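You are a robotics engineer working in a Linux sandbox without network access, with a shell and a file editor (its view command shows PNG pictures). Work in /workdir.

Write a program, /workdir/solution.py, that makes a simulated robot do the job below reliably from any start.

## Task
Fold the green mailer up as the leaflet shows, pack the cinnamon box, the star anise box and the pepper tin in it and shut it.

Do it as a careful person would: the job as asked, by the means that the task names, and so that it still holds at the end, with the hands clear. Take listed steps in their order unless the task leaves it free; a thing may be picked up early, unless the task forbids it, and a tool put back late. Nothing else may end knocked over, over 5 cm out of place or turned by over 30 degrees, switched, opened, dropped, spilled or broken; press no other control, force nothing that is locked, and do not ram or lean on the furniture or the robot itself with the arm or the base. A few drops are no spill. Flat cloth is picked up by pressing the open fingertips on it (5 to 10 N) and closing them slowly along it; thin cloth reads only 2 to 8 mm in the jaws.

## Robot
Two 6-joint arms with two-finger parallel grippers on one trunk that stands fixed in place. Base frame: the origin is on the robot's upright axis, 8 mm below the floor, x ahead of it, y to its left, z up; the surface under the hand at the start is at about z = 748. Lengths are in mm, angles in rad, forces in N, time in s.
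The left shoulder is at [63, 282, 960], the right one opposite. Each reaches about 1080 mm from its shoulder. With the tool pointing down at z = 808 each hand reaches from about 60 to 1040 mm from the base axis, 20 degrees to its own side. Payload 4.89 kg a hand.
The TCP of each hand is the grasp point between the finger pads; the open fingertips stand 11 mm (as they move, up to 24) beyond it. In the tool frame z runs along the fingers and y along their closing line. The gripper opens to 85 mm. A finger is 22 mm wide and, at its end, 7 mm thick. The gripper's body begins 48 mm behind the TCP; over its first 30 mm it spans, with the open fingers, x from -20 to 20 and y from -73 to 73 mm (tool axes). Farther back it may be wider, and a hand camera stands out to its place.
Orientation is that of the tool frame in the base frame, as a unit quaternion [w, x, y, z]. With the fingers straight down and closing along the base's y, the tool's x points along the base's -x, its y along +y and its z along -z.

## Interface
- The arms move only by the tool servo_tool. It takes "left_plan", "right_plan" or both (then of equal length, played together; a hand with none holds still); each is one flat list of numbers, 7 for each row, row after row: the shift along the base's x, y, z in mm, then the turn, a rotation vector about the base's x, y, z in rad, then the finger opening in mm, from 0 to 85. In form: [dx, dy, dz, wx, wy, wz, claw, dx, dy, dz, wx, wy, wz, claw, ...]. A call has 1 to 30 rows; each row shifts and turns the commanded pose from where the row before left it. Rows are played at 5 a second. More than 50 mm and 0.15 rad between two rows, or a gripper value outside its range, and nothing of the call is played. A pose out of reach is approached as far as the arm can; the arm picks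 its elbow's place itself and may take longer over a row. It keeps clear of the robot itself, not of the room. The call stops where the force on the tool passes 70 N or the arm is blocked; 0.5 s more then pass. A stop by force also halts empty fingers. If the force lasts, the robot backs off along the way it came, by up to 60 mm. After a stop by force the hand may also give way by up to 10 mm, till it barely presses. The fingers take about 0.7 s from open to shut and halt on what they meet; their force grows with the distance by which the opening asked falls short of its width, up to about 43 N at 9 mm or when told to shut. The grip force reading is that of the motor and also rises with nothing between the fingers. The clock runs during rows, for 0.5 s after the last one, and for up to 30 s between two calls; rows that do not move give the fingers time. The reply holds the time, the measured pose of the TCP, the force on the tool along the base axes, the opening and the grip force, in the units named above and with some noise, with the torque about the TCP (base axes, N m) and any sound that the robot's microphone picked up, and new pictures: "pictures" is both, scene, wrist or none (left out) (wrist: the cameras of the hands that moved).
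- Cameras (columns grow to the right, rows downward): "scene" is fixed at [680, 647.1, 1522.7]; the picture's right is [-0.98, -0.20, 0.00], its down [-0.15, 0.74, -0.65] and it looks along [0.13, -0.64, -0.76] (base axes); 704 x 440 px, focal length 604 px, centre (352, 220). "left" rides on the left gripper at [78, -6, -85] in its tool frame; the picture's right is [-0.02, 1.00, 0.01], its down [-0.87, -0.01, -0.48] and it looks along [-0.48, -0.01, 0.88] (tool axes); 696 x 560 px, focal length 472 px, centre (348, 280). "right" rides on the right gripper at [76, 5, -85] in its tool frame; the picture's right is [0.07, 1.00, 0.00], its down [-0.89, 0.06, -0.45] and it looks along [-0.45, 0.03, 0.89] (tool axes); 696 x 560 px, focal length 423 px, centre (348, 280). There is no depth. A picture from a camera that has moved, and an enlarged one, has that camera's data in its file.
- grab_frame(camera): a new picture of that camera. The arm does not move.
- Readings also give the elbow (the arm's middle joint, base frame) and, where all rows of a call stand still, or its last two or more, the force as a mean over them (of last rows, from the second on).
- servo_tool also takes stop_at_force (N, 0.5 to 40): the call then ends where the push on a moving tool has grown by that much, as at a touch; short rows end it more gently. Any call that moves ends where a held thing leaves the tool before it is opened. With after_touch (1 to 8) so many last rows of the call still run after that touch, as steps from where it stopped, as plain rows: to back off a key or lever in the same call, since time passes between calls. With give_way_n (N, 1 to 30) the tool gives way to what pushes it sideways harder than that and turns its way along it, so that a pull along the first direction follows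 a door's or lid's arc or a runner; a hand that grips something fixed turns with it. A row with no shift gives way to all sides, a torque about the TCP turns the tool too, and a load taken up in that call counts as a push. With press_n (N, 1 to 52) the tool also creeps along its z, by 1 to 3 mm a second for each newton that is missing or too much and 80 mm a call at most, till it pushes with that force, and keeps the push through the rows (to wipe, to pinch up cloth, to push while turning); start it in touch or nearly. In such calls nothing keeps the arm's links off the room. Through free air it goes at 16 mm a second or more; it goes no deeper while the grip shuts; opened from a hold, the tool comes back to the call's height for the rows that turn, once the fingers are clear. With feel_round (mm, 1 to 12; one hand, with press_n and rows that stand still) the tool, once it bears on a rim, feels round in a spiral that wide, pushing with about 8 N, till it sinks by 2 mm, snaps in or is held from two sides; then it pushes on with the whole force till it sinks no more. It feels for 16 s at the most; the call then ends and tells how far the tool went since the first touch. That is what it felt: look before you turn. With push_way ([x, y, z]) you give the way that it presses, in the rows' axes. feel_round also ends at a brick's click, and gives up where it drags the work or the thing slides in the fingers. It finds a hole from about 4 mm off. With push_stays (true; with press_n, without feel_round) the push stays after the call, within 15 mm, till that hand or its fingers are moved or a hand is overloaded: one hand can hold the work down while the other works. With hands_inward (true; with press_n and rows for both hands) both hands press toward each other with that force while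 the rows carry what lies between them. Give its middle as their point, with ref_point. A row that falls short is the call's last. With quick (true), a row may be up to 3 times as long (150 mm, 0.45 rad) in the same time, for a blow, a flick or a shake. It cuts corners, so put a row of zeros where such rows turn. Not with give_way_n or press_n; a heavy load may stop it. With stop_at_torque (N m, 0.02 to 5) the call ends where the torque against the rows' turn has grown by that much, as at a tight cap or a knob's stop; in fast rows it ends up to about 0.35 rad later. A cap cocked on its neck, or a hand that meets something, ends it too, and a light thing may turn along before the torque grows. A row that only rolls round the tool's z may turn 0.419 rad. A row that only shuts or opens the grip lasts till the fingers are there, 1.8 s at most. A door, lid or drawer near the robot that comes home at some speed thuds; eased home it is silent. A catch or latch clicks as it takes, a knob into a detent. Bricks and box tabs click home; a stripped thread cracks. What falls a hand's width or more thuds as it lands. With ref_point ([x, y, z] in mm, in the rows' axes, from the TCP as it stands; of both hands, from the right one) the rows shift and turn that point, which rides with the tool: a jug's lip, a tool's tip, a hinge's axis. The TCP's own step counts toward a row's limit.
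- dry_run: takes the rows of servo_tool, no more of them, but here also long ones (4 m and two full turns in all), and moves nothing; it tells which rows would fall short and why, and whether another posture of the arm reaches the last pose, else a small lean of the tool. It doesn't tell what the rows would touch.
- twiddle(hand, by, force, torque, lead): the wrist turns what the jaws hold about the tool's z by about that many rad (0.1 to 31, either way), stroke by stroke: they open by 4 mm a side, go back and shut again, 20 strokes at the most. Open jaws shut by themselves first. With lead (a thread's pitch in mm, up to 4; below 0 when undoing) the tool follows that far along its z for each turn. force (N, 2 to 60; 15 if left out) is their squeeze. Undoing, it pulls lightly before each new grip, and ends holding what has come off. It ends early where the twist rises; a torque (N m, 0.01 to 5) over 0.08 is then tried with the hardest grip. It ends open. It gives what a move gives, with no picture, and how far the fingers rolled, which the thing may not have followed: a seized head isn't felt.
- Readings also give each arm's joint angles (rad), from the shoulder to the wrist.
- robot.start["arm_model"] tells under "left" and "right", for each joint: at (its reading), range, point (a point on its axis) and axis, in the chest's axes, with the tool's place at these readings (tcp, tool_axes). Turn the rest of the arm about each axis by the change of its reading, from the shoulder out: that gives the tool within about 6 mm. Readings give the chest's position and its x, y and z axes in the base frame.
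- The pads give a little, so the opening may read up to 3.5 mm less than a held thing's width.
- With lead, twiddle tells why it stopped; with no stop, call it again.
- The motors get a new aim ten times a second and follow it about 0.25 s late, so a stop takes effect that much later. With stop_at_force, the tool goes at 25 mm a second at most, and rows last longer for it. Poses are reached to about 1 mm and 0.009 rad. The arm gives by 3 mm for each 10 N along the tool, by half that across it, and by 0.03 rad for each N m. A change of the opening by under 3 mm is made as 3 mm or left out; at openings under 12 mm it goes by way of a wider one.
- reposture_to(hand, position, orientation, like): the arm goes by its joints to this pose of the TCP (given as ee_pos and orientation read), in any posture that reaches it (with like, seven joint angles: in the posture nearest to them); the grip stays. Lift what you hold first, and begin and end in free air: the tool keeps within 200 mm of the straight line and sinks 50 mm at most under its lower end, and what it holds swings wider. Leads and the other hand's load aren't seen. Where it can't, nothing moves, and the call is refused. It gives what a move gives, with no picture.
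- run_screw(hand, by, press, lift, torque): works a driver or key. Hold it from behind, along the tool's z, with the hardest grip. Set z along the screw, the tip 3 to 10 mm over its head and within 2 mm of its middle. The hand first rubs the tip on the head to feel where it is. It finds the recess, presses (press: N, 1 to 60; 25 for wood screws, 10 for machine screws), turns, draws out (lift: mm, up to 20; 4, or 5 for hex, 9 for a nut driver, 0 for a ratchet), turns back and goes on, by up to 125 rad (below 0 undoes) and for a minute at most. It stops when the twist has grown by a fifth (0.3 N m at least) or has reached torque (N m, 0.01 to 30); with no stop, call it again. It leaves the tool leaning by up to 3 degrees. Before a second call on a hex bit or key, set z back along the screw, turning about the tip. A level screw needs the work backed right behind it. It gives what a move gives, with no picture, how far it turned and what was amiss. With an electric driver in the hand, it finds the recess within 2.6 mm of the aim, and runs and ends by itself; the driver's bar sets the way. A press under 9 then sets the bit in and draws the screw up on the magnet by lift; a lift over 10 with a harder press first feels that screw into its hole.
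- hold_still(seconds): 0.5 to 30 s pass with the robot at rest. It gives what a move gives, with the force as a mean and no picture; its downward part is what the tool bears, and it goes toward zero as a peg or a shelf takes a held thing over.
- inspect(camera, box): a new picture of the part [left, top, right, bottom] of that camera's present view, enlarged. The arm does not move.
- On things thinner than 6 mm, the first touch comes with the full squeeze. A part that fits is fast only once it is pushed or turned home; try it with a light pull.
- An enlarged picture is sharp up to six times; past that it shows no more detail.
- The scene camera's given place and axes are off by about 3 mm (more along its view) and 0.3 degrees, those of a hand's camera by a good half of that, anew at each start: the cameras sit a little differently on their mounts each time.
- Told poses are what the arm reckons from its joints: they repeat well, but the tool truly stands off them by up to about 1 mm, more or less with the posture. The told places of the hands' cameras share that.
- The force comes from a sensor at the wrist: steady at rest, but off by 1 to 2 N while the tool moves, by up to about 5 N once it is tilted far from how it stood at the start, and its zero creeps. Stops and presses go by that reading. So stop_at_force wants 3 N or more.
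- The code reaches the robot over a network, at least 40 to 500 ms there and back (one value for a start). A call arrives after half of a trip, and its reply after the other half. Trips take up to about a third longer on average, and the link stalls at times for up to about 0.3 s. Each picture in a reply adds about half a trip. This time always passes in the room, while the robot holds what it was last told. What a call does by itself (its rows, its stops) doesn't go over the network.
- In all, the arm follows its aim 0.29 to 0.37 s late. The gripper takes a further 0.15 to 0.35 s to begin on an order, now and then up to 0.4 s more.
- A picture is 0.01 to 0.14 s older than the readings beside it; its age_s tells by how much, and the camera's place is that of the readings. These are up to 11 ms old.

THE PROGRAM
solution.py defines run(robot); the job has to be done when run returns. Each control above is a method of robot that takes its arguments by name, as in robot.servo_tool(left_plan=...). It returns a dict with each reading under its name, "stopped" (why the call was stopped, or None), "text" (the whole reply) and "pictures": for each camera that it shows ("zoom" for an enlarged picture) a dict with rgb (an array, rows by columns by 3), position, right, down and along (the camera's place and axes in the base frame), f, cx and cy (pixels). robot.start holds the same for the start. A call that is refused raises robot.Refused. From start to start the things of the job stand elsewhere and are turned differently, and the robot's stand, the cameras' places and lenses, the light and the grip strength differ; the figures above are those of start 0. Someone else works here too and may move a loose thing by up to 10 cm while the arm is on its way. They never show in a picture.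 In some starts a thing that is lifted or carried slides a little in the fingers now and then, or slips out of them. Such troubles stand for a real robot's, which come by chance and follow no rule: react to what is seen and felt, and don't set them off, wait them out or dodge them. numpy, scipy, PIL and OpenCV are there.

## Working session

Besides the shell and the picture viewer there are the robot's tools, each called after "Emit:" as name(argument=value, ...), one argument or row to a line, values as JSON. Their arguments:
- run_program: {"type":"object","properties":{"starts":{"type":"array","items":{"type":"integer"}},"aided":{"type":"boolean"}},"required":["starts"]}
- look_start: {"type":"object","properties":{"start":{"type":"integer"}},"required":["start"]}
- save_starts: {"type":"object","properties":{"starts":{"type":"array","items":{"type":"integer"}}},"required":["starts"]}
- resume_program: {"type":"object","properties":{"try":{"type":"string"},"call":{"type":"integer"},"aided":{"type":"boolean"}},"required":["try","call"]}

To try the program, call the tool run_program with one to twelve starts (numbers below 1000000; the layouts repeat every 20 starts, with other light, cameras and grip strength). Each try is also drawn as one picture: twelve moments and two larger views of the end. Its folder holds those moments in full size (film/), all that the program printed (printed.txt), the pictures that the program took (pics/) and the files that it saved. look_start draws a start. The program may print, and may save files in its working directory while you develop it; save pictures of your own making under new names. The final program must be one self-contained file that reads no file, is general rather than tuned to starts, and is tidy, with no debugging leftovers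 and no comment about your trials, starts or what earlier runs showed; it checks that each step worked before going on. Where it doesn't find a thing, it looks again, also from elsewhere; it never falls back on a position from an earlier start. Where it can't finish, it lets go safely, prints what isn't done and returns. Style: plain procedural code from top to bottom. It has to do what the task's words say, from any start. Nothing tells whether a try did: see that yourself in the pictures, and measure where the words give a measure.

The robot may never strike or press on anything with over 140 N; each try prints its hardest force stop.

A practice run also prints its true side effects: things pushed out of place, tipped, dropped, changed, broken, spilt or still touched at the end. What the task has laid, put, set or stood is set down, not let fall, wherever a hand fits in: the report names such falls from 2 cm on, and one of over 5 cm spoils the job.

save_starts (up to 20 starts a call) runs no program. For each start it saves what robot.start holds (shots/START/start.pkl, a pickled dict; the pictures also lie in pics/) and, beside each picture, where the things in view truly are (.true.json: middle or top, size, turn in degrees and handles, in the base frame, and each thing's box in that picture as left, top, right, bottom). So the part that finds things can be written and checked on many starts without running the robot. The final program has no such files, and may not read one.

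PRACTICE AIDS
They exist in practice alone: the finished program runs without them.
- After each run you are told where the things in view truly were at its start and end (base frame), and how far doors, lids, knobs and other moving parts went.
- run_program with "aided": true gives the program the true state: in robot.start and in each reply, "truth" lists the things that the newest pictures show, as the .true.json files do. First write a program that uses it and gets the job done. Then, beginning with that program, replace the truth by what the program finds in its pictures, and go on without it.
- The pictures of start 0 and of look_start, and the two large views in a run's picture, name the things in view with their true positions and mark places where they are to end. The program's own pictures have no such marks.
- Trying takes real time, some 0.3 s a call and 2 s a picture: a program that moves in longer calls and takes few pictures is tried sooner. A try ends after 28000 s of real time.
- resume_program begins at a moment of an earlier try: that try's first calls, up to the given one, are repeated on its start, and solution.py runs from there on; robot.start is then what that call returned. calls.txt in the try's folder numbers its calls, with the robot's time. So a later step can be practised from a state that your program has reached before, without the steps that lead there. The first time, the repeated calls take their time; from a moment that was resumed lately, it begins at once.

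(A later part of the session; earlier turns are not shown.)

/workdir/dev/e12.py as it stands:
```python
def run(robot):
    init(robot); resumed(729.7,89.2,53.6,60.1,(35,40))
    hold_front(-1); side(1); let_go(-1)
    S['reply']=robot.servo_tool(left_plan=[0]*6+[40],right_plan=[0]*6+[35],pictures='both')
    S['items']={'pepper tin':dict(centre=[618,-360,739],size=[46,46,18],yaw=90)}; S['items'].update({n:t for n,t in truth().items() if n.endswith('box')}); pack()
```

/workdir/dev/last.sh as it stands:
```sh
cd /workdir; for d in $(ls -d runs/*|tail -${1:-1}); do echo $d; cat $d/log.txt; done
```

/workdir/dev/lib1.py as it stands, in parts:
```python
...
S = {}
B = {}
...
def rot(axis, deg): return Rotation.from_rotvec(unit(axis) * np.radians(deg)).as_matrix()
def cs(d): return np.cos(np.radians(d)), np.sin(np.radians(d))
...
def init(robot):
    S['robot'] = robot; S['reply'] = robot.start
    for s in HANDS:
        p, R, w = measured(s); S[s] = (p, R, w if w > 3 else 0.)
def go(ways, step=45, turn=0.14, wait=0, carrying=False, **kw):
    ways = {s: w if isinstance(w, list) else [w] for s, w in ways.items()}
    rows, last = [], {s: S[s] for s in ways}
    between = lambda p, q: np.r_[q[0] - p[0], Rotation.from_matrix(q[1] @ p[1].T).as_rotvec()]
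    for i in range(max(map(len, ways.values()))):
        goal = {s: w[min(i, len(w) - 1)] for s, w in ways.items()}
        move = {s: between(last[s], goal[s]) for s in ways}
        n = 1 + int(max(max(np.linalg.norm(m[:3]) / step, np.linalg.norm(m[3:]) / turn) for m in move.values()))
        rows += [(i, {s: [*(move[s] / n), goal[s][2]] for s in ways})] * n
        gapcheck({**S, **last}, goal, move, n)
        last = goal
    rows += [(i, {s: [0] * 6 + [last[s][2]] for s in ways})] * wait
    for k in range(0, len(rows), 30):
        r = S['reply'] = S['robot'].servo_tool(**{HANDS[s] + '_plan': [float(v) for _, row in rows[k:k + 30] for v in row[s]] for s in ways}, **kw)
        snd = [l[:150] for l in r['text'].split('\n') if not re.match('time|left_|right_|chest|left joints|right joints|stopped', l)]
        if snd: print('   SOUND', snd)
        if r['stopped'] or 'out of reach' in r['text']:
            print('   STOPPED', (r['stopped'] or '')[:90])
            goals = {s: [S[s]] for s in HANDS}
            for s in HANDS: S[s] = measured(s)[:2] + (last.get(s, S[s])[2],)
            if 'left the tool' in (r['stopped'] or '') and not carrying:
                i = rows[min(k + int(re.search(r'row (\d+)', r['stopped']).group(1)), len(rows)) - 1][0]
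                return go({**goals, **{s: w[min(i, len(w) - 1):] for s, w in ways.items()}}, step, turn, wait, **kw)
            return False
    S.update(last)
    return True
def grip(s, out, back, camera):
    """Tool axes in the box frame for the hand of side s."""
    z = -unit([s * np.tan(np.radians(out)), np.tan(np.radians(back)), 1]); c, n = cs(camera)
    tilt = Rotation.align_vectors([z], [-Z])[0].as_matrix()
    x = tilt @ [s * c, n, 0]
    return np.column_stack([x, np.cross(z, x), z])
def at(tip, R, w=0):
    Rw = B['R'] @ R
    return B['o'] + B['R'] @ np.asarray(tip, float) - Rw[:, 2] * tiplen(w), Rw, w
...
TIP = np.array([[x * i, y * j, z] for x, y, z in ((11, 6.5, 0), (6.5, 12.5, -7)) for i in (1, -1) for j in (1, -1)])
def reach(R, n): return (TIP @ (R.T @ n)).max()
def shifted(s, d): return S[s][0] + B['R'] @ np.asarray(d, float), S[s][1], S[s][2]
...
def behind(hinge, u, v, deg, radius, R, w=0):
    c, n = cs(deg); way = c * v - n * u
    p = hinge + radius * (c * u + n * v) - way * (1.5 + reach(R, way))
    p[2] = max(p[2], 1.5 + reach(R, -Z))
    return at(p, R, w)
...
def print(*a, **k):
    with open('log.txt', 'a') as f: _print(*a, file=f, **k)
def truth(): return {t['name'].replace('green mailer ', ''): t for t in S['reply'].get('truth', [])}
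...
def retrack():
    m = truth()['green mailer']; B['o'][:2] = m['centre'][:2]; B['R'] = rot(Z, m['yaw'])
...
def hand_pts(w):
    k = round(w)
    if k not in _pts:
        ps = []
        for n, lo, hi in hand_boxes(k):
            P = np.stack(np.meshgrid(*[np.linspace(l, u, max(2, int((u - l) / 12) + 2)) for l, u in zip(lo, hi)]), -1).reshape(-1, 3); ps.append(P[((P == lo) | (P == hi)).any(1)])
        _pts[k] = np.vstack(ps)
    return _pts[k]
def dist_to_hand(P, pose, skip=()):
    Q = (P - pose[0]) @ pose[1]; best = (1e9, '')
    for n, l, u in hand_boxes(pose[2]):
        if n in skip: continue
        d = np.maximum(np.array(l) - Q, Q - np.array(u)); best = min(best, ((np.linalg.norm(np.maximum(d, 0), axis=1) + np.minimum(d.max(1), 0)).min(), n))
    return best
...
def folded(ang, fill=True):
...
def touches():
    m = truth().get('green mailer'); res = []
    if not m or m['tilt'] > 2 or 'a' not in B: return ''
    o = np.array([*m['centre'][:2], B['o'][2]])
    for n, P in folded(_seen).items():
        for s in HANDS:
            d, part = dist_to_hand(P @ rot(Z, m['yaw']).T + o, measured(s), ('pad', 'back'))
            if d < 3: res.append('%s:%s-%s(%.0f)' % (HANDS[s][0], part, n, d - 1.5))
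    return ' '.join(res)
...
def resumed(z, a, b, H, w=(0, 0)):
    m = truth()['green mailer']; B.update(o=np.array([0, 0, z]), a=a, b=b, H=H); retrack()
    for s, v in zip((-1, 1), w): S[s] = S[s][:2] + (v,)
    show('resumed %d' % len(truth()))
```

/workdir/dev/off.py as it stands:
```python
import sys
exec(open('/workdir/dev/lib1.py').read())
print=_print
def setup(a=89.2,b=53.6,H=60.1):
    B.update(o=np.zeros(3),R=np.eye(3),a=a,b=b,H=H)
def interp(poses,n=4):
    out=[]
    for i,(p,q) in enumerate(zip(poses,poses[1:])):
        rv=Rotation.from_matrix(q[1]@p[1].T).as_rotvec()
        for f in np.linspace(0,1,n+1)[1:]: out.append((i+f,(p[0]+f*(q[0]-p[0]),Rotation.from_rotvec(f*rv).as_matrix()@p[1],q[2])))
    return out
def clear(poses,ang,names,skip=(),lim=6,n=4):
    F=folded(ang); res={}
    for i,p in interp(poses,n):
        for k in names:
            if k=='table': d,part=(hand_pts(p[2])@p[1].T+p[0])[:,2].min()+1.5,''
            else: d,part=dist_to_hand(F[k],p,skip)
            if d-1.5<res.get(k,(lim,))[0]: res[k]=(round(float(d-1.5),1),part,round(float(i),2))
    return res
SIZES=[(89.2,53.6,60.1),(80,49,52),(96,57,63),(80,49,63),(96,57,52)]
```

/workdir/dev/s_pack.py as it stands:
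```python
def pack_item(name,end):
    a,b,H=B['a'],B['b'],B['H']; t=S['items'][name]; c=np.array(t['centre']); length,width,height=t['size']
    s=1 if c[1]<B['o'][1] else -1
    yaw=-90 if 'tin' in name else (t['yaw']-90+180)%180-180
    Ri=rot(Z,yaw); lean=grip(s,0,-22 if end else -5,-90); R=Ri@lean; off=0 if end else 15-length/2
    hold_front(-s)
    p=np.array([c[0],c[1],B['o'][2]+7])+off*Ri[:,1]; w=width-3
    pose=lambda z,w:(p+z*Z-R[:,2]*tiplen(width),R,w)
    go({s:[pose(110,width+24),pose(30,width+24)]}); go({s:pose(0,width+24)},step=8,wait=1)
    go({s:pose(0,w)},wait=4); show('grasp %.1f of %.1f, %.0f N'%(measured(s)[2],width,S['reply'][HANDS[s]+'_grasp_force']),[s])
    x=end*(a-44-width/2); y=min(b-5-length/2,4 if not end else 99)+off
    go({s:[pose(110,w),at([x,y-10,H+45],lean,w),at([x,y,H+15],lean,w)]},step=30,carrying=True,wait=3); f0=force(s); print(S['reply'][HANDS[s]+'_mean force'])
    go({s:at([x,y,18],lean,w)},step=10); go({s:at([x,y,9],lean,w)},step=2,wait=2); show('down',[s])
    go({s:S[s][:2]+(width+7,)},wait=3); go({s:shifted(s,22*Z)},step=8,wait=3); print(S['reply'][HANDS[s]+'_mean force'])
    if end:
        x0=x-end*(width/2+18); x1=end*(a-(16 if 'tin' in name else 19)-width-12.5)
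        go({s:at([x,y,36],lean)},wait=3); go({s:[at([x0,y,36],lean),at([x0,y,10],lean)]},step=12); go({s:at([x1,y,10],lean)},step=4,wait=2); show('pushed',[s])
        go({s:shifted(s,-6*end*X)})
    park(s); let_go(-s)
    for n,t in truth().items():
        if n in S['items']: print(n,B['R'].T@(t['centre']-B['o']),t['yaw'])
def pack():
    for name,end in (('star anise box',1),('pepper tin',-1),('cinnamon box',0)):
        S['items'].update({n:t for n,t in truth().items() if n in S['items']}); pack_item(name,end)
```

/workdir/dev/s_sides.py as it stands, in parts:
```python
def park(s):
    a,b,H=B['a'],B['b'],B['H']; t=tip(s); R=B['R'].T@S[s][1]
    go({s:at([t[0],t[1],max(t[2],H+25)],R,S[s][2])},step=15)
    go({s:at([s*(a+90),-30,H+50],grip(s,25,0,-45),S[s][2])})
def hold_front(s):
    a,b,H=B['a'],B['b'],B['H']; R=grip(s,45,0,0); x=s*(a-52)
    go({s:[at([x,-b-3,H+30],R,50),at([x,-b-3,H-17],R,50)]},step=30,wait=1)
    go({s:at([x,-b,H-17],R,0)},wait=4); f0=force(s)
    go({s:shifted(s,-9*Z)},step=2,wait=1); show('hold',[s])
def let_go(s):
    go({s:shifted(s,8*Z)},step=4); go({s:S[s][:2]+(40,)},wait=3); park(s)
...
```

```bash
cd /workdir && python3 - <<'E'
s=open('dev/lib1.py').read()
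s=s.replace("right joints|stopped'","right joints|stop'").replace("if d < 3: res.append","if d < 1.5: res.append")
open('dev/lib1.py','w').write(s)
s=open('dev/s_pack.py').read()
s=s.replace("    hold_front(-s)\n","    go({-s:at([-s*(a+150),-50,160],grip(-s,20,0,-45))}); retrack()\n").replace("park(s); let_go(-s)","park(s); show('end',[])")
s=s.replace("[pose(110,w),at([x,y-10,H+45],lean,w)","[pose(40,w),at([s*(a+170),30,100],B['R'].T@R,w),at([s*(a+150),-40,120],lean,w),at([x,y-20,H+35],lean,w)")
s=s.replace("go({s:[pose(110,width+24)","go({s:[at([s*(a+170),-30,130],B['R'].T@R,w),at([s*(a+170),60,130],B['R'].T@R,w),pose(110,width+24)")
open('dev/s_pack.py','w').write(s)
s=open('dev/s_sides.py').read()
s=s.replace("R=grip(s,45,0,0); x=s*(a-52)\n","R=grip(s,42,0,0); x=s*(a-56)\n").replace("H-17]","H-15]")
open('dev/s_sides.py','w').write(s)
open('dev/s_lid.py','w').write('''def wing(s):
    a,b,H=B['a'],B['b'],B['H']; R=grip(s,65,0,0); r=H-22; w=r+18
    def pose(t,q=r):
        c,n=cs(t); way=-c*Y-n*s*X
        p=np.array([s*(a-11),b,H+54])+q*(c*s*X-n*Y)-way*(1.5+max(0,(TIP[TIP[:,1]*R[1,1]<0]@(R.T@way)).max(),11*abs(R[:,0]@way)))
        return at(p+w/2*Y,R,w)
    go({s:[pose(0,r+45),pose(-25,r+45),pose(-30)]})
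    go({s:[pose(t) for t in (-10,15,40,65,90)]},step=7); show('wing90',[s])
    go({s:[pose(110),at([s*(a-36),b-12,H+54],R,36)]},step=7); show('wing140',[s])
    go({s:[at([s*(a-40),b-5,H+54],R,18),at([s*(a-40),b-2,H+54],R,0)]},step=3,wait=5); rest(2); show('wing172 %.1f'%measured(s)[2],[s])
    go({s:[at([s*(a-36),b-12,H+54],R,36),pose(100),pose(60),pose(30,r+45)]},step=9); show(' rel',[])
def flap_frame(opening,fold):
    b,H=B['b'],B['H']; c,n=cs(opening); return np.array([0,b-(2*b-3.5)*c,H+1.5+(2*b-3.5)*n]),rot(X,90-opening+fold)
def flap(s):
    a,b,H=B['a'],B['b'],B['H']; R=grip(s,45,0,0)
    def pose(opening,fold,w=0,back=0):
        o,F=flap_frame(opening,fold); return at(o+F@([s*(a-52),0,H-34]-back*R[:,2]),F@R,w)
    go({s:[at([s*(a+90),0,H+2*b+60],R,50),pose(90,0,50,70),pose(90,0,50)]},step=25,wait=1)
    go({s:pose(90,0)},wait=4); show('flap %.1f'%measured(s)[2],[s])
    go({s:[pose(90,t) for t in range(15,106,15)]},step=8,wait=3); show('flap105')
    go({s:[pose(t,t+15) for t in (75,60,45)]+[pose(30,55)]},step=10,wait=5); show('lid60')
    go({s:pose(55,55)},step=10); go({s:pose(55,55,40)},wait=3); go({s:pose(55,55,40,60)},step=15); show(' rel',[])
def shut(s):
    a,b,H=B['a'],B['b'],B['H']; RB=grip(-s,12,8,-90); R=grip(s,30,0,-90)
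    go({-s:[at([-s*(a+90),b+60,H+60],RB,70),at([-s*25,b+40,H+40],RB,70),at([-s*25,b+30,H-25],RB,70),at([-s*25,b+12,H-25],RB,70)]},step=25); show('stop',[-s])
    def pose(opening,fold,q=24):
        o,F=flap_frame(opening,fold); return at(o+F@[0,1.5,q]+s*5*X-R@[-11,6.5*np.sign(-R[2,1]),0],R)
    go({s:[pose(60,0),pose(58,30)]})
    for o,f in ((55,55),(48,75),(40,95),(33,109),(26,108),(18,102)):
        go({s:pose(o,f)},step=6,wait=2); show('tuck %d %d'%(90-o,f),[s])
    go({s:[shifted(s,-15*Y),at([0,-b,H+75],R)]},step=12,wait=3); show(' rel',[])
    for o in (30,12,6,0,-4):
        go({s:behind(np.array([0,b,H+1.5]),Z,-Y,90-o,2*b-22,R)},step=4,wait=3); show('lid %d'%(90-o),[s])
    rest(3); go({s:shifted(s,60*Z)},step=6,wait=5); show(' rel',[]); go({-s:shifted(-s,[0,30,80]),s:shifted(s,[s*100,0,50])}); rest(5); show('end',[])
''')
open('dev/e12.py','w').write('''def run(robot):
    init(robot); resumed(729.7,89.2,53.6,60.1,(40,35))
    S['items']={'pepper tin':dict(centre=[618,-360,739],size=[46,46,18],yaw=90)}; S['items'].update({n:t for n,t in truth().items() if n.endswith('box')}); pack()
    retrack(); hold_front(1); wing(-1); park(-1); let_go(1); hold_front(-1); wing(1); flap(1); let_go(-1); shut(1)
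''')
E
cat dev/lib1.py dev/s_walls.py dev/s_sides.py dev/s_pack.py dev/s_lid.py dev/e12.py > solution.py; grep -n ' 4[23][0-9]\.' runs/035*/calls.txt
cat >> dev/off.py <<'E'
class Mock:
    """records the poses of go() without a robot"""
    def __init__(self): self.log=[]
def mock():
    global go,show,rest,measured,force,tip
    L=[]
    def go(ways,**k):
        ways={s:w if isinstance(w,list) else [w] for s,w in ways.items()}
        for s,w in ways.items():
            P=[S[s]]+w; L.append((s,P,S[-s])); S[s]=w[-1]
        return True
    def show(tag,h=0): L.append(tag)
    def rest(t): pass
    def measured(s): return S[s]
    def force(s): return np.zeros(3)
    for s in (1,-1): S[s]=at([s*(B['a']+90),-30,B['H']+50],grip(s,25,0,-45),40)
    return L
def gaps(L):
    for i,e in enumerate(L):
        if isinstance(e,str): continue
        g=min((dist_to_hand(hand_pts(p[2])@p[1].T+p[0],e[2]),k) for k,p in interp(e[1]))
        if g[0][0]<15: print('gap',i,e[0],g,[x for x in L[i:] if isinstance(x,str)][:1])
E
cat > /tmp/t.py <<'E'
exec(open('/workdir/dev/off.py').read())
for f in ('sides','lid'): exec(open(f'/workdir/dev/s_{f}.py').read())
BOX=dict(fw=90,bw=90,**{k+n:90 for k in 'lr' for n in ('fe','be','ow','wt','iw')})
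for sz in SIZES[:3]:
    setup(*sz); L=mock(); hold_front(-1); wing(1); flap(1); n=len(L); let_go(-1); shut(1); gaps(L)
    for e in L[n:n+8]:
        if not isinstance(e,str): print(e[0],clear(e[1],dict(BOX,l=35,tf=55,rlw=95,llw=95),['l','tf','rlw','llw','table','lwt']),end=' ')
    print()
E
python3 /tmp/t.py
```

```text
141:141 421.6 s servo_tool
142:142 423.1 s servo_tool
143:143 425.3 s servo_tool
144:144 426.7 s servo_tool
145:145 428.9 s servo_tool
146:146 430.0 s servo_tool
147:147 433.1 s servo_tool
148:148 434.9 s servo_tool
149:149 436.9 s servo_tool
-1 {'l': (1.0, 'link', 1.0), 'tf': (-1.3, 'box', 0.25), 'llw': (-6.5, 'link', 0.75), 'lwt': (3.5, 'link', 0.25)} -1 {'l': (-0.3, 'link', 0.25), 'tf': (3.2, 'box', 1.0), 'llw': (-6.9, 'knuckle', 1.0)} -1 {'l': (-5.8, 'link', 0.75), 'llw': (-7.0, 'knuckle', 0.25), 'tf': (-5.4, 'link', 1.0)} -1 {'llw': (-4.5, 'pad', 0.25)} -1 {'l': (-7.7, 'cam', 4.0), 'tf': (-7.8, 'cam', 4.0), 'llw': (5.0, 'knuckle', 4.0), 'lwt': (5.7, 'knuckle', 4.0)} 1 {'tf': (-0.7, 'pad', 0.5)} 1 {'tf': (1.1, 'pad', 1.0)} 
-1 {'l': (-3.0, 'link', 0.75), 'tf': (4.3, 'box', 0.25), 'llw': (-6.5, 'link', 0.25), 'lwt': (3.5, 'link', 0.25)} -1 {'l': (-3.1, 'link', 0.25), 'llw': (-6.7, 'knuckle', 1.0)} -1 {'l': (-5.8, 'link', 1.0), 'tf': (-5.4, 'link', 1.0), 'llw': (-6.4, 'knuckle', 0.25)} -1 {'llw': (-3.3, 'pad', 0.25)} -1 {'l': (-1.8, 'cam', 4.0), 'tf': (-1.8, 'cam', 4.0), 'llw': (3.1, 'cam', 4.0)} 1 {'tf': (0.3, 'pad', 0.5)} 1 {'tf': (0.2, 'pad', 1.0)} 
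-1 {'tf': (-5.4, 'box', 0.25), 'llw': (-6.4, 'link', 0.25), 'lwt': (3.5, 'link', 0.25), 'l': (5.7, 'link', 1.0)} -1 {'l': (4.3, 'link', 0.25), 'tf': (-1.0, 'box', 0.25), 'llw': (-7.5, 'knuckle', 1.0)} -1 {'l': (-5.4, 'link', 1.0), 'llw': (-7.2, 'knuckle', 0.25), 'tf': (-3.0, 'link', 1.0)} -1 {'llw': (-4.1, 'pad', 0.25)} -1 {'l': (-12.1, 'cam', 4.0), 'tf': (-11.6, 'cam', 4.0), 'llw': (4.1, 'knuckle', 4.0), 'lwt': (4.9, 'knuckle', 4.0)} 1 {'tf': (-0.2, 'pad', 0.25)} 1 {'tf': (0.1, 'pad', 1.0)} 
```

```bash
cd /workdir && cat > /tmp/t.py <<'E'
exec(open('/workdir/dev/off.py').read())
BOX=dict(fw=90,bw=90,**{k+n:90 for k in 'lr' for n in ('fe','be','ow','wt','iw')})
res=[]
for out in (30,45,60):
 for back in (10,20,30,40):
  for cam in (-90,-60,-30,0,30,60):
    m=[]
    for sz in SIZES[1:3]:
        setup(*sz); a,b,H=sz; R=grip(-1,out,back,cam); p=at([-10,b+1.5+reach(R,-Y),H-15],R)
        F=folded(dict(BOX,l=42,tf=72,rlw=95,llw=95))
        m+=[dist_to_hand(F[k],p,('pad','back')) for k in ('l','tf','llw','bw','lwt')]
    res.append((round(min(m)[0],1),min(m)[1],out,back,cam,round(-R[1,2],2)))
for r in sorted(res)[::-1][:40]:
    if r[-1]<.35: print(r)
E
python3 /tmp/t.py
```

```text
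(np.float64(22.3), 'knuckle', 30, 20, -60, np.float64(0.3))
(np.float64(15.7), 'knuckle', 30, 20, -30, np.float64(0.3))
(np.float64(15.5), 'knuckle', 45, 20, -60, np.float64(0.25))
(np.float64(12.8), 'knuckle', 30, 20, -90, np.float64(0.3))
(np.float64(12.2), 'knuckle', 60, 30, -60, np.float64(0.28))
(np.float64(11.9), 'knuckle', 30, 20, 30, np.float64(0.3))
(np.float64(11.6), 'knuckle', 30, 20, 60, np.float64(0.3))
(np.float64(11.1), 'knuckle', 45, 10, -60, np.float64(0.12))
(np.float64(10.6), 'knuckle', 30, 20, 0, np.float64(0.3))
(np.float64(9.5), 'knuckle', 45, 20, -30, np.float64(0.25))
(np.float64(9.0), 'knuckle', 30, 10, -30, np.float64(0.15))
(np.float64(8.6), 'cam', 30, 10, -60, np.float64(0.15))
(np.float64(7.9), 'link', 60, 20, -60, np.float64(0.18))
(np.float64(7.2), 'knuckle', 30, 10, 30, np.float64(0.15))
```

```bash
cd /workdir && python3 - <<'E'
s=open('dev/s_lid.py').read()
i=s.index("    go({s:[pose(t,t+15)"); j=s.index("    go({s:[shifted(s,-15*Y)")
s=s[:i]+'''    go({s:[pose(85,60),pose(66,45)]},step=10,wait=3); show('lid24')
    go({s:pose(85,55)},step=10); go({s:pose(85,55,40)},wait=3); go({s:pose(85,55,40,60)},step=15); show(' rel',[])
def back_away(s):
    a,b,H=B['a'],B['b'],B['H']
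    go({s:shifted(s,8*Z)},step=4); go({s:S[s][:2]+(25,)},wait=3); go({s:[shifted(s,30*Z),shifted(s,[0,-30,30]),shifted(s,[s*150,-30,30])]},step=20)
def shut(s):
    a,b,H=B['a'],B['b'],B['H']; RB=grip(-s,45,18,-60); R=grip(s,30,0,-90); y=b+1.5+reach(RB,-Y)
    def pose(opening,fold,q=24):
        o,F=flap_frame(opening,fold); return at(o+F@[0,1.5,q]-R@[-11,6.5*np.sign(-R[2,1]),0],R)
    go({s:[pose(85,0,45),pose(85,40)],-s:at([-s*(a+90),y+25,H],RB)})
    for o,f in ((80,75),(68,80),(48,74)):
        go({s:pose(o,f)},step=6,wait=2); show('down %d %d'%(90-o,f),[s])
    go({-s:[at([s*5,y+25,H-15],RB),at([s*5,y,H-15],RB)]},step=20); show('stop',[-s])
    for o,f in ((40,95),(33,109),(26,108),(18,102)):
        go({s:pose(o,f)},step=6,wait=2); show('tuck %d %d'%(90-o,f),[s])
'''+s[j:]
open('dev/s_lid.py','w').write(s)
s=open('dev/e12.py').read().replace("flap(1); let_go(-1)","flap(1); back_away(-1)")
open('dev/e12.py','w').write(s)
E
cat dev/lib1.py dev/s_walls.py dev/s_sides.py dev/s_pack.py dev/s_lid.py dev/e12.py > solution.py
```

```text
(no output)
```

Emit:
resume_program(
  try="035_start9",
  call=146,
  aided=true,
)

```text
start 9: the program ran to its end; ended at 669 s after 94 calls; force stops 0; side effects: pressed on packing bench with the arm or base; picture: runs/036_start9/film.png
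truly, at the start (base frame, mm): green mailer middle [584.0, 18.0, 732.0], turned -100.0 degrees; cinnamon box middle [738.0, 213.0, 739.0], turned 139.0 degrees; green mailer inside top [589.0, 18.0, 733.0], turned -100.0 degrees; star anise box middle [603.0, 369.0, 739.0], turned 61.0 degrees; pepper tin middle [618.0, -360.0, 739.0], turned 90.0 degrees; green mailer left inner wall middle [618.0, 202.0, 732.0], turned to -0.0 degrees (shut 90.0, open 0.0); green mailer left wall top middle [612.0, 170.0, 732.0], turned to -0.0 degrees (shut 90.0, open 0.0); green mailer left outer wall middle [606.0, 136.0, 732.0], turned to -0.0 degrees (shut 90.0, open 0.0); green mailer left front ear middle [523.0, 141.0, 732.0], turned to -0.0 degrees (shut 90.0, open 0.0); green mailer left back ear middle [685.0, 111.0, 732.0], turned to 0.0 degrees (shut 90.0, open 0.0); green mailer right inner wall middle [551.0, -165.0, 732.0], turned to -0.0 degrees (shut 90.0, open 0.0); green mailer right wall top middle [557.0, -133.0, 732.0], turned to -0.0 degrees (shut 90.0, open 0.0); green mailer right outer wall middle [563.0, -100.0, 732.0], turned to -0.0 degrees (shut 90.0, open 0.0); green mailer right front ear middle [484.0, -74.0, 732.0], turned to -0.0 degrees (shut 90.0, open 0.0); green mailer right back ear middle [646.0, -104.0, 732.0], turned to 0.0 degrees (shut 90.0, open 0.0); green mailer front wall middle [502.0, 33.0, 732.0], turned to 0.0 degrees (shut 90.0, open 0.0)
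truly, at the end (base frame, mm): green mailer middle [579.0, 21.0, 732.0], turned -89.0 degrees; cinnamon box middle [584.0, 20.0, 742.0], turned -179.0 degrees; green mailer inside top [583.0, 22.0, 733.0], turned -89.0 degrees; star anise box middle [605.0, -5.0, 753.0], turned 5.0 degrees; pepper tin middle [605.0, 76.0, 742.0], turned 92.0 degrees; green mailer lid middle [613.0, 22.0, 841.0], turned to 22.2 degrees (shut 90.0, open 0.0); green mailer right lid wing middle [594.0, -52.0, 833.0], turned to 99.7 degrees (shut 90.0, open 0.0); green mailer back wall middle [633.0, 23.0, 762.0], turned to 90.1 degrees (shut 90.0, open 0.0); green mailer tuck flap middle [567.0, 21.0, 895.0], turned to 55.1 degrees (shut 90.0, open 0.0); green mailer left lid wing middle [591.0, 96.0, 833.0], turned to 99.8 degrees (shut 90.0, open 0.0); green mailer right wall top middle [581.0, -65.0, 793.0], turned to 81.4 degrees (shut 90.0, open 0.0); green mailer right inner wall middle [581.0, -61.0, 764.0], turned to 97.9 degrees (shut 90.0, open 0.0); green mailer right front ear middle [550.0, -65.0, 761.0], turned to 89.5 degrees (shut 90.0, open 0.0); green mailer right outer wall middle [581.0, -68.0, 762.0], turned to 89.6 degrees (shut 90.0, open 0.0); green mailer left wall top middle [577.0, 108.0, 793.0], turned to 80.4 degrees (shut 90.0, open 0.0); green mailer left inner wall middle [577.0, 104.0, 764.0], turned to 98.9 degrees (shut 90.0, open 0.0)
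truly, parts that move: green mailer left inner wall turns from 90 (shut) to 0 (open) degrees: -0 at the start, -0 to 99.2 on the way, 98.9 at the end; green mailer left wall top turns from 90 (shut) to 0 (open) degrees: -0 at the start, -0 to 80.4 on the way, 80.4 at the end; green mailer left outer wall turns from 90 (shut) to 0 (open) degrees: -0 at the start, -0 to 89.6 on the way, 89.6 at the end; green mailer left front ear turns from 90 (shut) to 0 (open) degrees: -0 at the start, -0 to 89.5 on the way, 89.5 at the end; green mailer left back ear turns from 90 (shut) to 0 (open) degrees: 0 at the start, 0 to 89.5 on the way, 89.5 at the end; green mailer right inner wall turns from 90 (shut) to 0 (open) degrees: -0 at the start, -0 to 99.2 on the way, 97.9 at the end; green mailer right wall top turns from 90 (shut) to 0 (open) degrees: -0 at the start, -0 to 98.4 on the way, 81.4 at the end; green mailer right outer wall turns from 90 (shut) to 0 (open) degrees: -0 at the start, -0.1 to 91 on the way, 89.6 at the end
```

```bash
cd /workdir && sh dev/last.sh | cut -c1-130
```

```text
runs/036_start9
resumed 16 t=430 L[-181 -30 110] F[-1 1 -0] R[178 -29 111] F[-0 -0 -2] bw=90 fw=90 liw=99 llw=1 low=90 lwt=80 riw=98 rlw=1 row=90 
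grasp 38.7 of 39.0, 12 N t=442 L[-351 -44 7] F[-1 1 -1]  box 0 0 -100
[1.62, -0.14, -1.1]
down t=453 L[26 23 11] F[-1 1 2]  box 0 0 -100
[1.56, -0.17, -1.15]
pushed t=464 L[20 22 9] F[-1 2 -1]  box 3 -0 -99
end t=469  box 3 -0 -99
cinnamon box [-184.3   89.4    9.3] 143.0
star anise box [52.5 24.5 12.3] -7.0
grasp 46.1 of 46.0, 17 N t=478 R[362 91 7] F[-1 -0 0]  box 0 0 -99
[0.49, 0.31, -0.45]
down t=488 R[-23 25 10] F[0 1 2]  box 0 0 -99
      touch r:link-lwt(-0) r:link-liw(-0)
[-0.02, 0.48, -0.58]
pushed t=499 R[-15 25 9] F[0 0 -0]  box 1 -1 -100
end t=505  box 1 -1 -100
cinnamon box [-185.8   93.1    9.3] 143.0
star anise box [27.8 22.6 23.3] -6.0
grasp 29.1 of 30.0, 8 N t=513 L[-198 70 7] F[-0 1 0]  box 0 0 -100
[1.76, -0.29, -0.61]
down t=524 L[1 -19 11] F[-1 1 4]  box 0 0 -100
[0.77, -0.2, -0.54]
end t=532  box 0 0 -100
cinnamon box [ 1.4  3.3 12.3] 170.0
star anise box [26.1 24.9 23.3] -7.0
hold t=539 R[31 -54 44] F[-1 -3 20]  box 0 -1 -100
wing90 t=546 L[-84 42 114] F[-4 3 -0] bw=91 fw=91 llw=89 l=5 box 0 -1 -100 tilt 1
wing140 t=548 L[-53 40 114] F[-4 1 -0] bw=91 fw=90 llw=135 l=-0 box 0 -1 -100
wing172 7.7 t=553 L[-49 50 114] F[-6 3 -0] bw=91 llw=172 l=-1 box 0 -1 -100
 rel t=557 llw=100 l=0 box 0 -1 -100
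hold t=574 L[-32 -55 45] F[3 -2 25] bw=90 box 1 -3 -100
      touch l:link-llw(-2)
wing90 t=581 R[84 44 114] F[2 1 -4] bw=91 fw=91 l=4 rlw=90 box 0 -2 -100 tilt 1
wing140 t=583 R[52 41 115] F[1 -0 -4] bw=90 l=-1 rlw=137 box 0 -2 -100
wing172 7.7 t=588 R[48 51 115] F[1 -1 -3] rlw=172 box -1 -2 -100
 rel t=592 rlw=100 box -1 -2 -100
flap 2.9 t=598 R[36 53 192] F[-1 0 -2] fw=91 box -1 -2 -100
   SOUND ['right hand out of reach, approached as far as the arm can: row 14 (row 14: joint 4 at its end (1 is at the shoulder); s
   STOPPED stopped in row 14 (right hand): the arm was blocked (forearm on something outside); the co
flap105 t=602 L[-32 -53 44] F[-2 1 3] R[37 26 172] F[-0 -3 -4] bw=89 fw=91 tf=89 box -0 1 -100 tilt 2
   SOUND ['the right forearm leant on something, up to 6 N', 'hardest press of base, trunk or arm so far: 410 N']
lid24 t=605 L[-32 -54 44] F[-1 1 4] R[37 -12 168] F[-1 0 1] bw=91 fw=90 llw=110 l=21 tf=47 box 0 -1 -100
      touch l:link-llw(-5)
   SOUND ['hardest press of base, trunk or arm so far: 410 N']
   SOUND ['hardest press of base, trunk or arm so far: 410 N']
   SOUND ['hardest press of base, trunk or arm so far: 410 N']
 rel t=610 bw=90 llw=100 l=5 box 0 -1 -100
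   SOUND ['hardest press of base, trunk or arm so far: 410 N']
   SOUND ['hardest press of base, trunk or arm so far: 410 N']
   SOUND ['hardest press of base, trunk or arm so far: 410 N']
   SOUND ['hardest press of base, trunk or arm so far: 410 N']
   SOUND ['hardest press of base, trunk or arm so far: 410 N']
down 10 75 t=623 R[-6 1 172] F[0 0 -1] l=13 tf=73 box -21 15 -100
   SOUND ['hardest press of base, trunk or arm so far: 410 N']
down 22 80 t=625 R[-6 -19 159] F[-0 2 1] bw=91 l=22 tf=71 box -21 15 -100
   SOUND ['hardest press of base, trunk or arm so far: 410 N']
down 42 74 t=628 R[-6 -48 135] F[0 1 0] l=37 tf=70 box -21 15 -100
   SOUND ['hardest press of base, trunk or arm so far: 410 N']
stop t=631 L[4 69 44] F[-2 3 1] l=32 tf=85 box -20 3 -100
      touch l:cam-l(-5) l:cam-llw(-5)
   SOUND ['hardest press of base, trunk or arm so far: 410 N']
tuck 50 95 t=633 R[-6 -52 115] F[-0 -1 2] l=39 tf=97 box -20 3 -100
   SOUND ['hardest press of base, trunk or arm so far: 410 N']
tuck 57 109 t=635 R[-5 -51 101] F[-1 -1 2] l=45 tf=106 box -20 3 -100
   SOUND ['hardest press of base, trunk or arm so far: 410 N']
tuck 64 108 t=637 R[-5 -55 89] F[-0 -2 1] l=51 box -20 3 -100
   SOUND ['hardest press of base, trunk or arm so far: 410 N']
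tuck 72 102 t=639 R[-5 -60 75] F[-0 -1 0] l=56 tf=105 box -20 3 -100
   SOUND ['hardest press of base, trunk or arm so far: 410 N']
 rel t=642 l=22 tf=57 box -18 1 -99
      touch l:cam-l(-7) r:knuckle-tf(-3) l:cam-llw(-7)
   SOUND ['hardest press of base, trunk or arm so far: 410 N']
lid 60 t=646 R[1 -16 114] F[2 -3 0] bw=90 l=16 tf=74 box -12 -11 -93 tilt 14
   SOUND ['hardest press of base, trunk or arm so far: 410 N']
lid 78 t=649 R[0 -28 88] F[0 0 -0] l=22 tf=63 box -12 -11 -93 tilt 14
   SOUND ['hardest press of base, trunk or arm so far: 410 N']
lid 84 t=651 R[0 -30 78] F[-0 -1 0] l=23 tf=76 box -13 -11 -94 tilt 14
   SOUND ['hardest press of base, trunk or arm so far: 410 N']
lid 90 t=653 R[0 -31 69] F[2 -1 2] l=24 tf=88 box -13 -11 -94 tilt 14
   SOUND ['hardest press of base, trunk or arm so far: 410 N']
lid 94 t=655 R[0 -31 64] F[2 -2 4] l=25 tf=97 box -13 -11 -94 tilt 14
   SOUND ['hardest press of base, trunk or arm so far: 410 N']
 rel t=662 l=22 tf=56 box -13 -12 -94 tilt 11
   SOUND ['hardest press of base, trunk or arm so far: 410 N']
end t=669  box -9 -6 -89
```

```bash
cd /workdir && cat dev/kin.py
```

```text
import numpy as np, pickle
from scipy.spatial.transform import Rotation as Rot
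AM=pickle.load(open('/workdir/shots/0/start.pkl','rb'))['arm_model']
CH=np.array([0,0,960.]); IDX=[0,1,3,4,5,6]
def rv(w):
    t=np.linalg.norm(w)
    if t<1e-12: return np.eye(3)
    k=w/t; K=np.array([[0,-k[2],k[1]],[k[2],0,-k[0]],[-k[1],k[0],0]]); return np.eye(3)+np.sin(t)*K+(1-np.cos(t))*K@K
def fk(h,q):
    m=AM[h]; R=np.eye(3); t=CH.copy(); pts=[];axs=[]
    for j,i in enumerate(IDX):
        p=np.array(m['point'][i]); ax=np.array(m['axis'][i]); pts.append(R@p+t); axs.append(R@ax)
        Q=rv(ax*(q[j]-m['at'][i])); t=t+R@(p-Q@p); R=R@Q
    return R@np.array(m['tcp'])+t, R@np.array(m['tool_axes']).T, np.array(pts), np.array(axs)
def ik(h,p,R,q=None):
    m=AM[h]; lo,hi=np.array(m['range'])[IDX].T
    q=np.array(m['at'])[IDX] if q is None else q.copy()
    for it in range(120):
        c,Rc,pts,axs=fk(h,q)
        e=np.r_[(p-c)/300,Rot.from_matrix(R@Rc.T).as_rotvec()]
        if np.linalg.norm(e)<1e-4: return q,True
        J=np.vstack([np.cross(axs,c-pts).T/300,axs.T])
        d=np.linalg.solve(J.T@J+1e-4*np.eye(6),J.T@e); d*=min(1,0.2/np.abs(d).max()); q=np.clip(q+d,lo,hi)
    return q,False
def tiplen(w): return 11+np.sqrt(57.5**2-(37-(85-w)/2)**2)-44
def hand_boxes(w):
    T=tiplen(w); o=w/2; L=[]
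    for s in (1,-1):
        def add(n,x,y0,y1,z0,z1): L.append((n,[-x,min(s*y0,s*y1),z0],[x,max(s*y0,s*y1),z1]))
        add('pad',11,o,o+6.5,T-37,T); add('back',8,o+6,o+12.5,T-43,T-6); add('knuckle',14,o+2,o+29,T-56,T-42)
        top=60+4*w/85
        for k in range(4):
            z1=T-56+(-72-(T-56))*k/4; z0=T-56+(-72-(T-56))*(k+1)/4
            add('link',20,max(2,o+2-(o-5)*(k+1)/3),max(o+29+(top-o-29)*min(1,(k+1.6)/4),o+29+(top-o-29)*k/4),z0,z1)
    L+=[('palm',[-20,-43,-103],[20,43,-65]),('palm',[-15,-22,-70],[15,22,-48]),('drv',[-13,-50-18*w/85,-78-17*w/85],[13,50+18*w/85,-65]),('body',[-38,-24,-200],[38,24,-102]),('body',[-24,-38,-200],[24,38,-102]),('box',[-55,-18,-121],[-29,18,-83]),('cam',[64,-20,-118],[102,20,-83]),('stalk',[38,-9,-130],[70,9,-104])]
    return L
def boxpts(lo,hi,step=7):
    g=[np.linspace(l,u,max(2,int((u-l)/step)+2)) for l,u in zip(lo,hi)]
    P=np.stack(np.meshgrid(*g),-1).reshape(-1,3); return P[((P==lo)|(P==hi)).any(1)]
_c={}
def hand_pts(w):
    k=round(w)
    if k not in _c:
        L=hand_boxes(k); ps=[boxpts(np.array(l,float),np.array(u,float)) for n,l,u in L]
        _c[k]=(np.vstack(ps),np.concatenate([[n]*len(p) for (n,_,_),p in zip(L,ps)]))
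    return _c[k]
def dist_to_hand(P,pose,skip=()):
    Q=(P-pose[0])@pose[1]; best=(1e9,'',0)
    for n,l,u in hand_boxes(pose[2]):
        if n in skip: continue
        d=np.maximum(np.array(l)-Q,Q-np.array(u)); d=np.linalg.norm(np.maximum(d,0),axis=1)+np.minimum(d.max(1),0)
        i=d.argmin()
        if d[i]<best[0]: best=(d[i],n,i)
    return best
def hands_gap(A,Bp):
    P,n=hand_pts(A[2]); d=dist_to_hand(P@A[1].T+A[0],Bp); return round(float(d[0]),1),str(n[d[2]]),d[1]
def arm_balls(h,q):
    c,R,p,ax=fk(h,q); z=R[:,2]; w3=c-242*z; u=(w3-p[4])/100
    seg=[(c-110*z,c-265*z,43),(w3,p[4]-25*u,43),(p[4],p[3],45),(p[3],p[2],48),(p[2],p[1]+(p[2]-p[0]),62)]
    return np.vstack([np.c_[np.linspace(s,e,12),[r]*12] for s,e,r in seg])
def arms_gap(ql,qr):
    A=arm_balls('left',ql);Bb=arm_balls('right',qr)
    return (np.linalg.norm(A[:,None,:3]-Bb[None,:,:3],axis=2)-A[:,None,3]-Bb[None,:,3]).min()
def lowest(pose,skip=('pad','back')):
    P,n=hand_pts(pose[2]); z=(P@pose[1].T+pose[0])[:,2]+1e3*np.isin(n,skip); return round(float(z.min()),1),str(n[z.argmin()])
```

```bash
cd /workdir && cat > /tmp/t.py <<'E'
exec(open('/workdir/dev/off.py').read())
sys.path.insert(0,'dev'); import kin
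print(np.array(kin.AM['right']['range'])[kin.IDX].T*57.3, np.array(kin.AM['left']['range'])[kin.IDX].T*57.3)
print(np.array(kin.AM['right']['point'])[kin.IDX],kin.AM['right']['tcp'])
setup()
for x,yaw in ((586,-100),(380,-90),(480,-90),(600,-90),(740,-90)):
  B.update(o=np.array([x,15,730.]),R=rot(Z,yaw)); out=[]
  for al,f in ((90,89),(90,80),(130,100),(120,100),(66,45)):
    c,n=cs(al); o=np.array([0,53.6-103.7*c,61.6+103.7*n]); F=rot(X,90-al+f); p=at(o+F@[37,0,26],F@grip(1,45,0,0))
    q,ok=kin.ik('right',p[0],p[1]); out.append(f"{al},{f}: {int(ok)} q4={q[3]*57.3:.0f} z={kin.fk('right',q)[2][3][2]-730:.0f}")
  print(x,*out,sep=' | ')
BOX=dict(fw=90,bw=90,**{k+n:90 for k in 'lr' for n in ('fe','be','ow','wt','iw')})
res=[]
for out in (20,30,45):
 for back in (15,22):
  for cam in (-60,-45,-30,0,30,60):
    m=[]
    for sz in SIZES[1:3]:
        setup(*sz); a,b,H=sz; R=grip(-1,out,back,cam); p=at([0,b+1.5+reach(R,-Y),H-15],R)
        F=folded(dict(BOX,l=30,tf=72,rlw=95,llw=95))
        m+=[dist_to_hand(F[k],p,('pad','back')) for k in ('l','tf','llw','bw','lwt')]
    xs=[]
    for x in range(600,820,20):
        B.update(o=np.array([x,0,730.]),R=rot(Z,-90)); p=at([0,b+35,H-15],R)
        if kin.ik('left',p[0],p[1])[1]: xs.append(x)
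    res.append((round(float(min(m)[0]),1),min(m)[1],out,back,cam,max(xs+[0])))
print(sorted(res)[::-1][:14])
E
python3 /tmp/t.py
```

```text
[[-170.  -95.    2.  -66. -170. -175.]
 [ 170.  112.  164.  273.  170.  175.]] [[-170.  -95.    2.  -66. -170. -175.]
 [ 170.  112.  164.  273.  170.  175.]]
[[  60.  -420.     0. ]
 [  54.5 -282.1    0. ]
 [  62.6 -412.9  425. ]
 [ 443.1 -397.7  332.3]
 [ 438.1 -270.8  332.3]
 [ 538.1 -266.8  232.3]] [538.2, -266.9, 90.3]
586 | 90,89: 1 q4=265 z=69 | 90,80: 1 q4=257 z=103 | 130,100: 1 q4=229 z=156 | 120,100: 1 q4=242 z=128 | 66,45: 1 q4=250 z=137
380 | 90,89: 0 q4=273 z=66 | 90,80: 0 q4=273 z=103 | 130,100: 1 q4=249 z=157 | 120,100: 1 q4=264 z=128 | 66,45: 0 q4=273 z=137
480 | 90,89: 0 q4=273 z=69 | 90,80: 1 q4=268 z=103 | 130,100: 1 q4=236 z=158 | 120,100: 1 q4=250 z=129 | 66,45: 1 q4=261 z=137
600 | 90,89: 1 q4=262 z=69 | 90,80: 1 q4=252 z=103 | 130,100: 1 q4=222 z=158 | 120,100: 1 q4=235 z=129 | 66,45: 1 q4=245 z=138
740 | 90,89: 1 q4=244 z=69 | 90,80: 1 q4=235 z=104 | 130,100: 1 q4=205 z=159 | 120,100: 1 q4=219 z=129 | 66,45: 1 q4=228 z=138
[(17.7, 'knuckle', 20, 22, -45, 720), (16.2, 'knuckle', 30, 22, -45, 740), (14.4, 'cam', 20, 22, -60, 720), (14.2, 'knuckle', 20, 22, 60, 720), (14.0, 'knuckle', 20, 22, -30, 720), (13.1, 'knuckle', 20, 22, 30, 720), (12.0, 'cam', 45, 22, -60, 780), (11.9, 'knuckle', 30, 22, -30, 740), (11.5, 'knuckle', 45, 22, -45, 780), (11.5, 'knuckle', 20, 22, 0, 720), (10.2, 'knuckle', 30, 22, 30, 740), (10.2, 'cam', 30, 15, -45, 780), (9.8, 'knuckle', 30, 22, 60, 740), (8.7, 'link', 20, 15, 60, 760)]
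```

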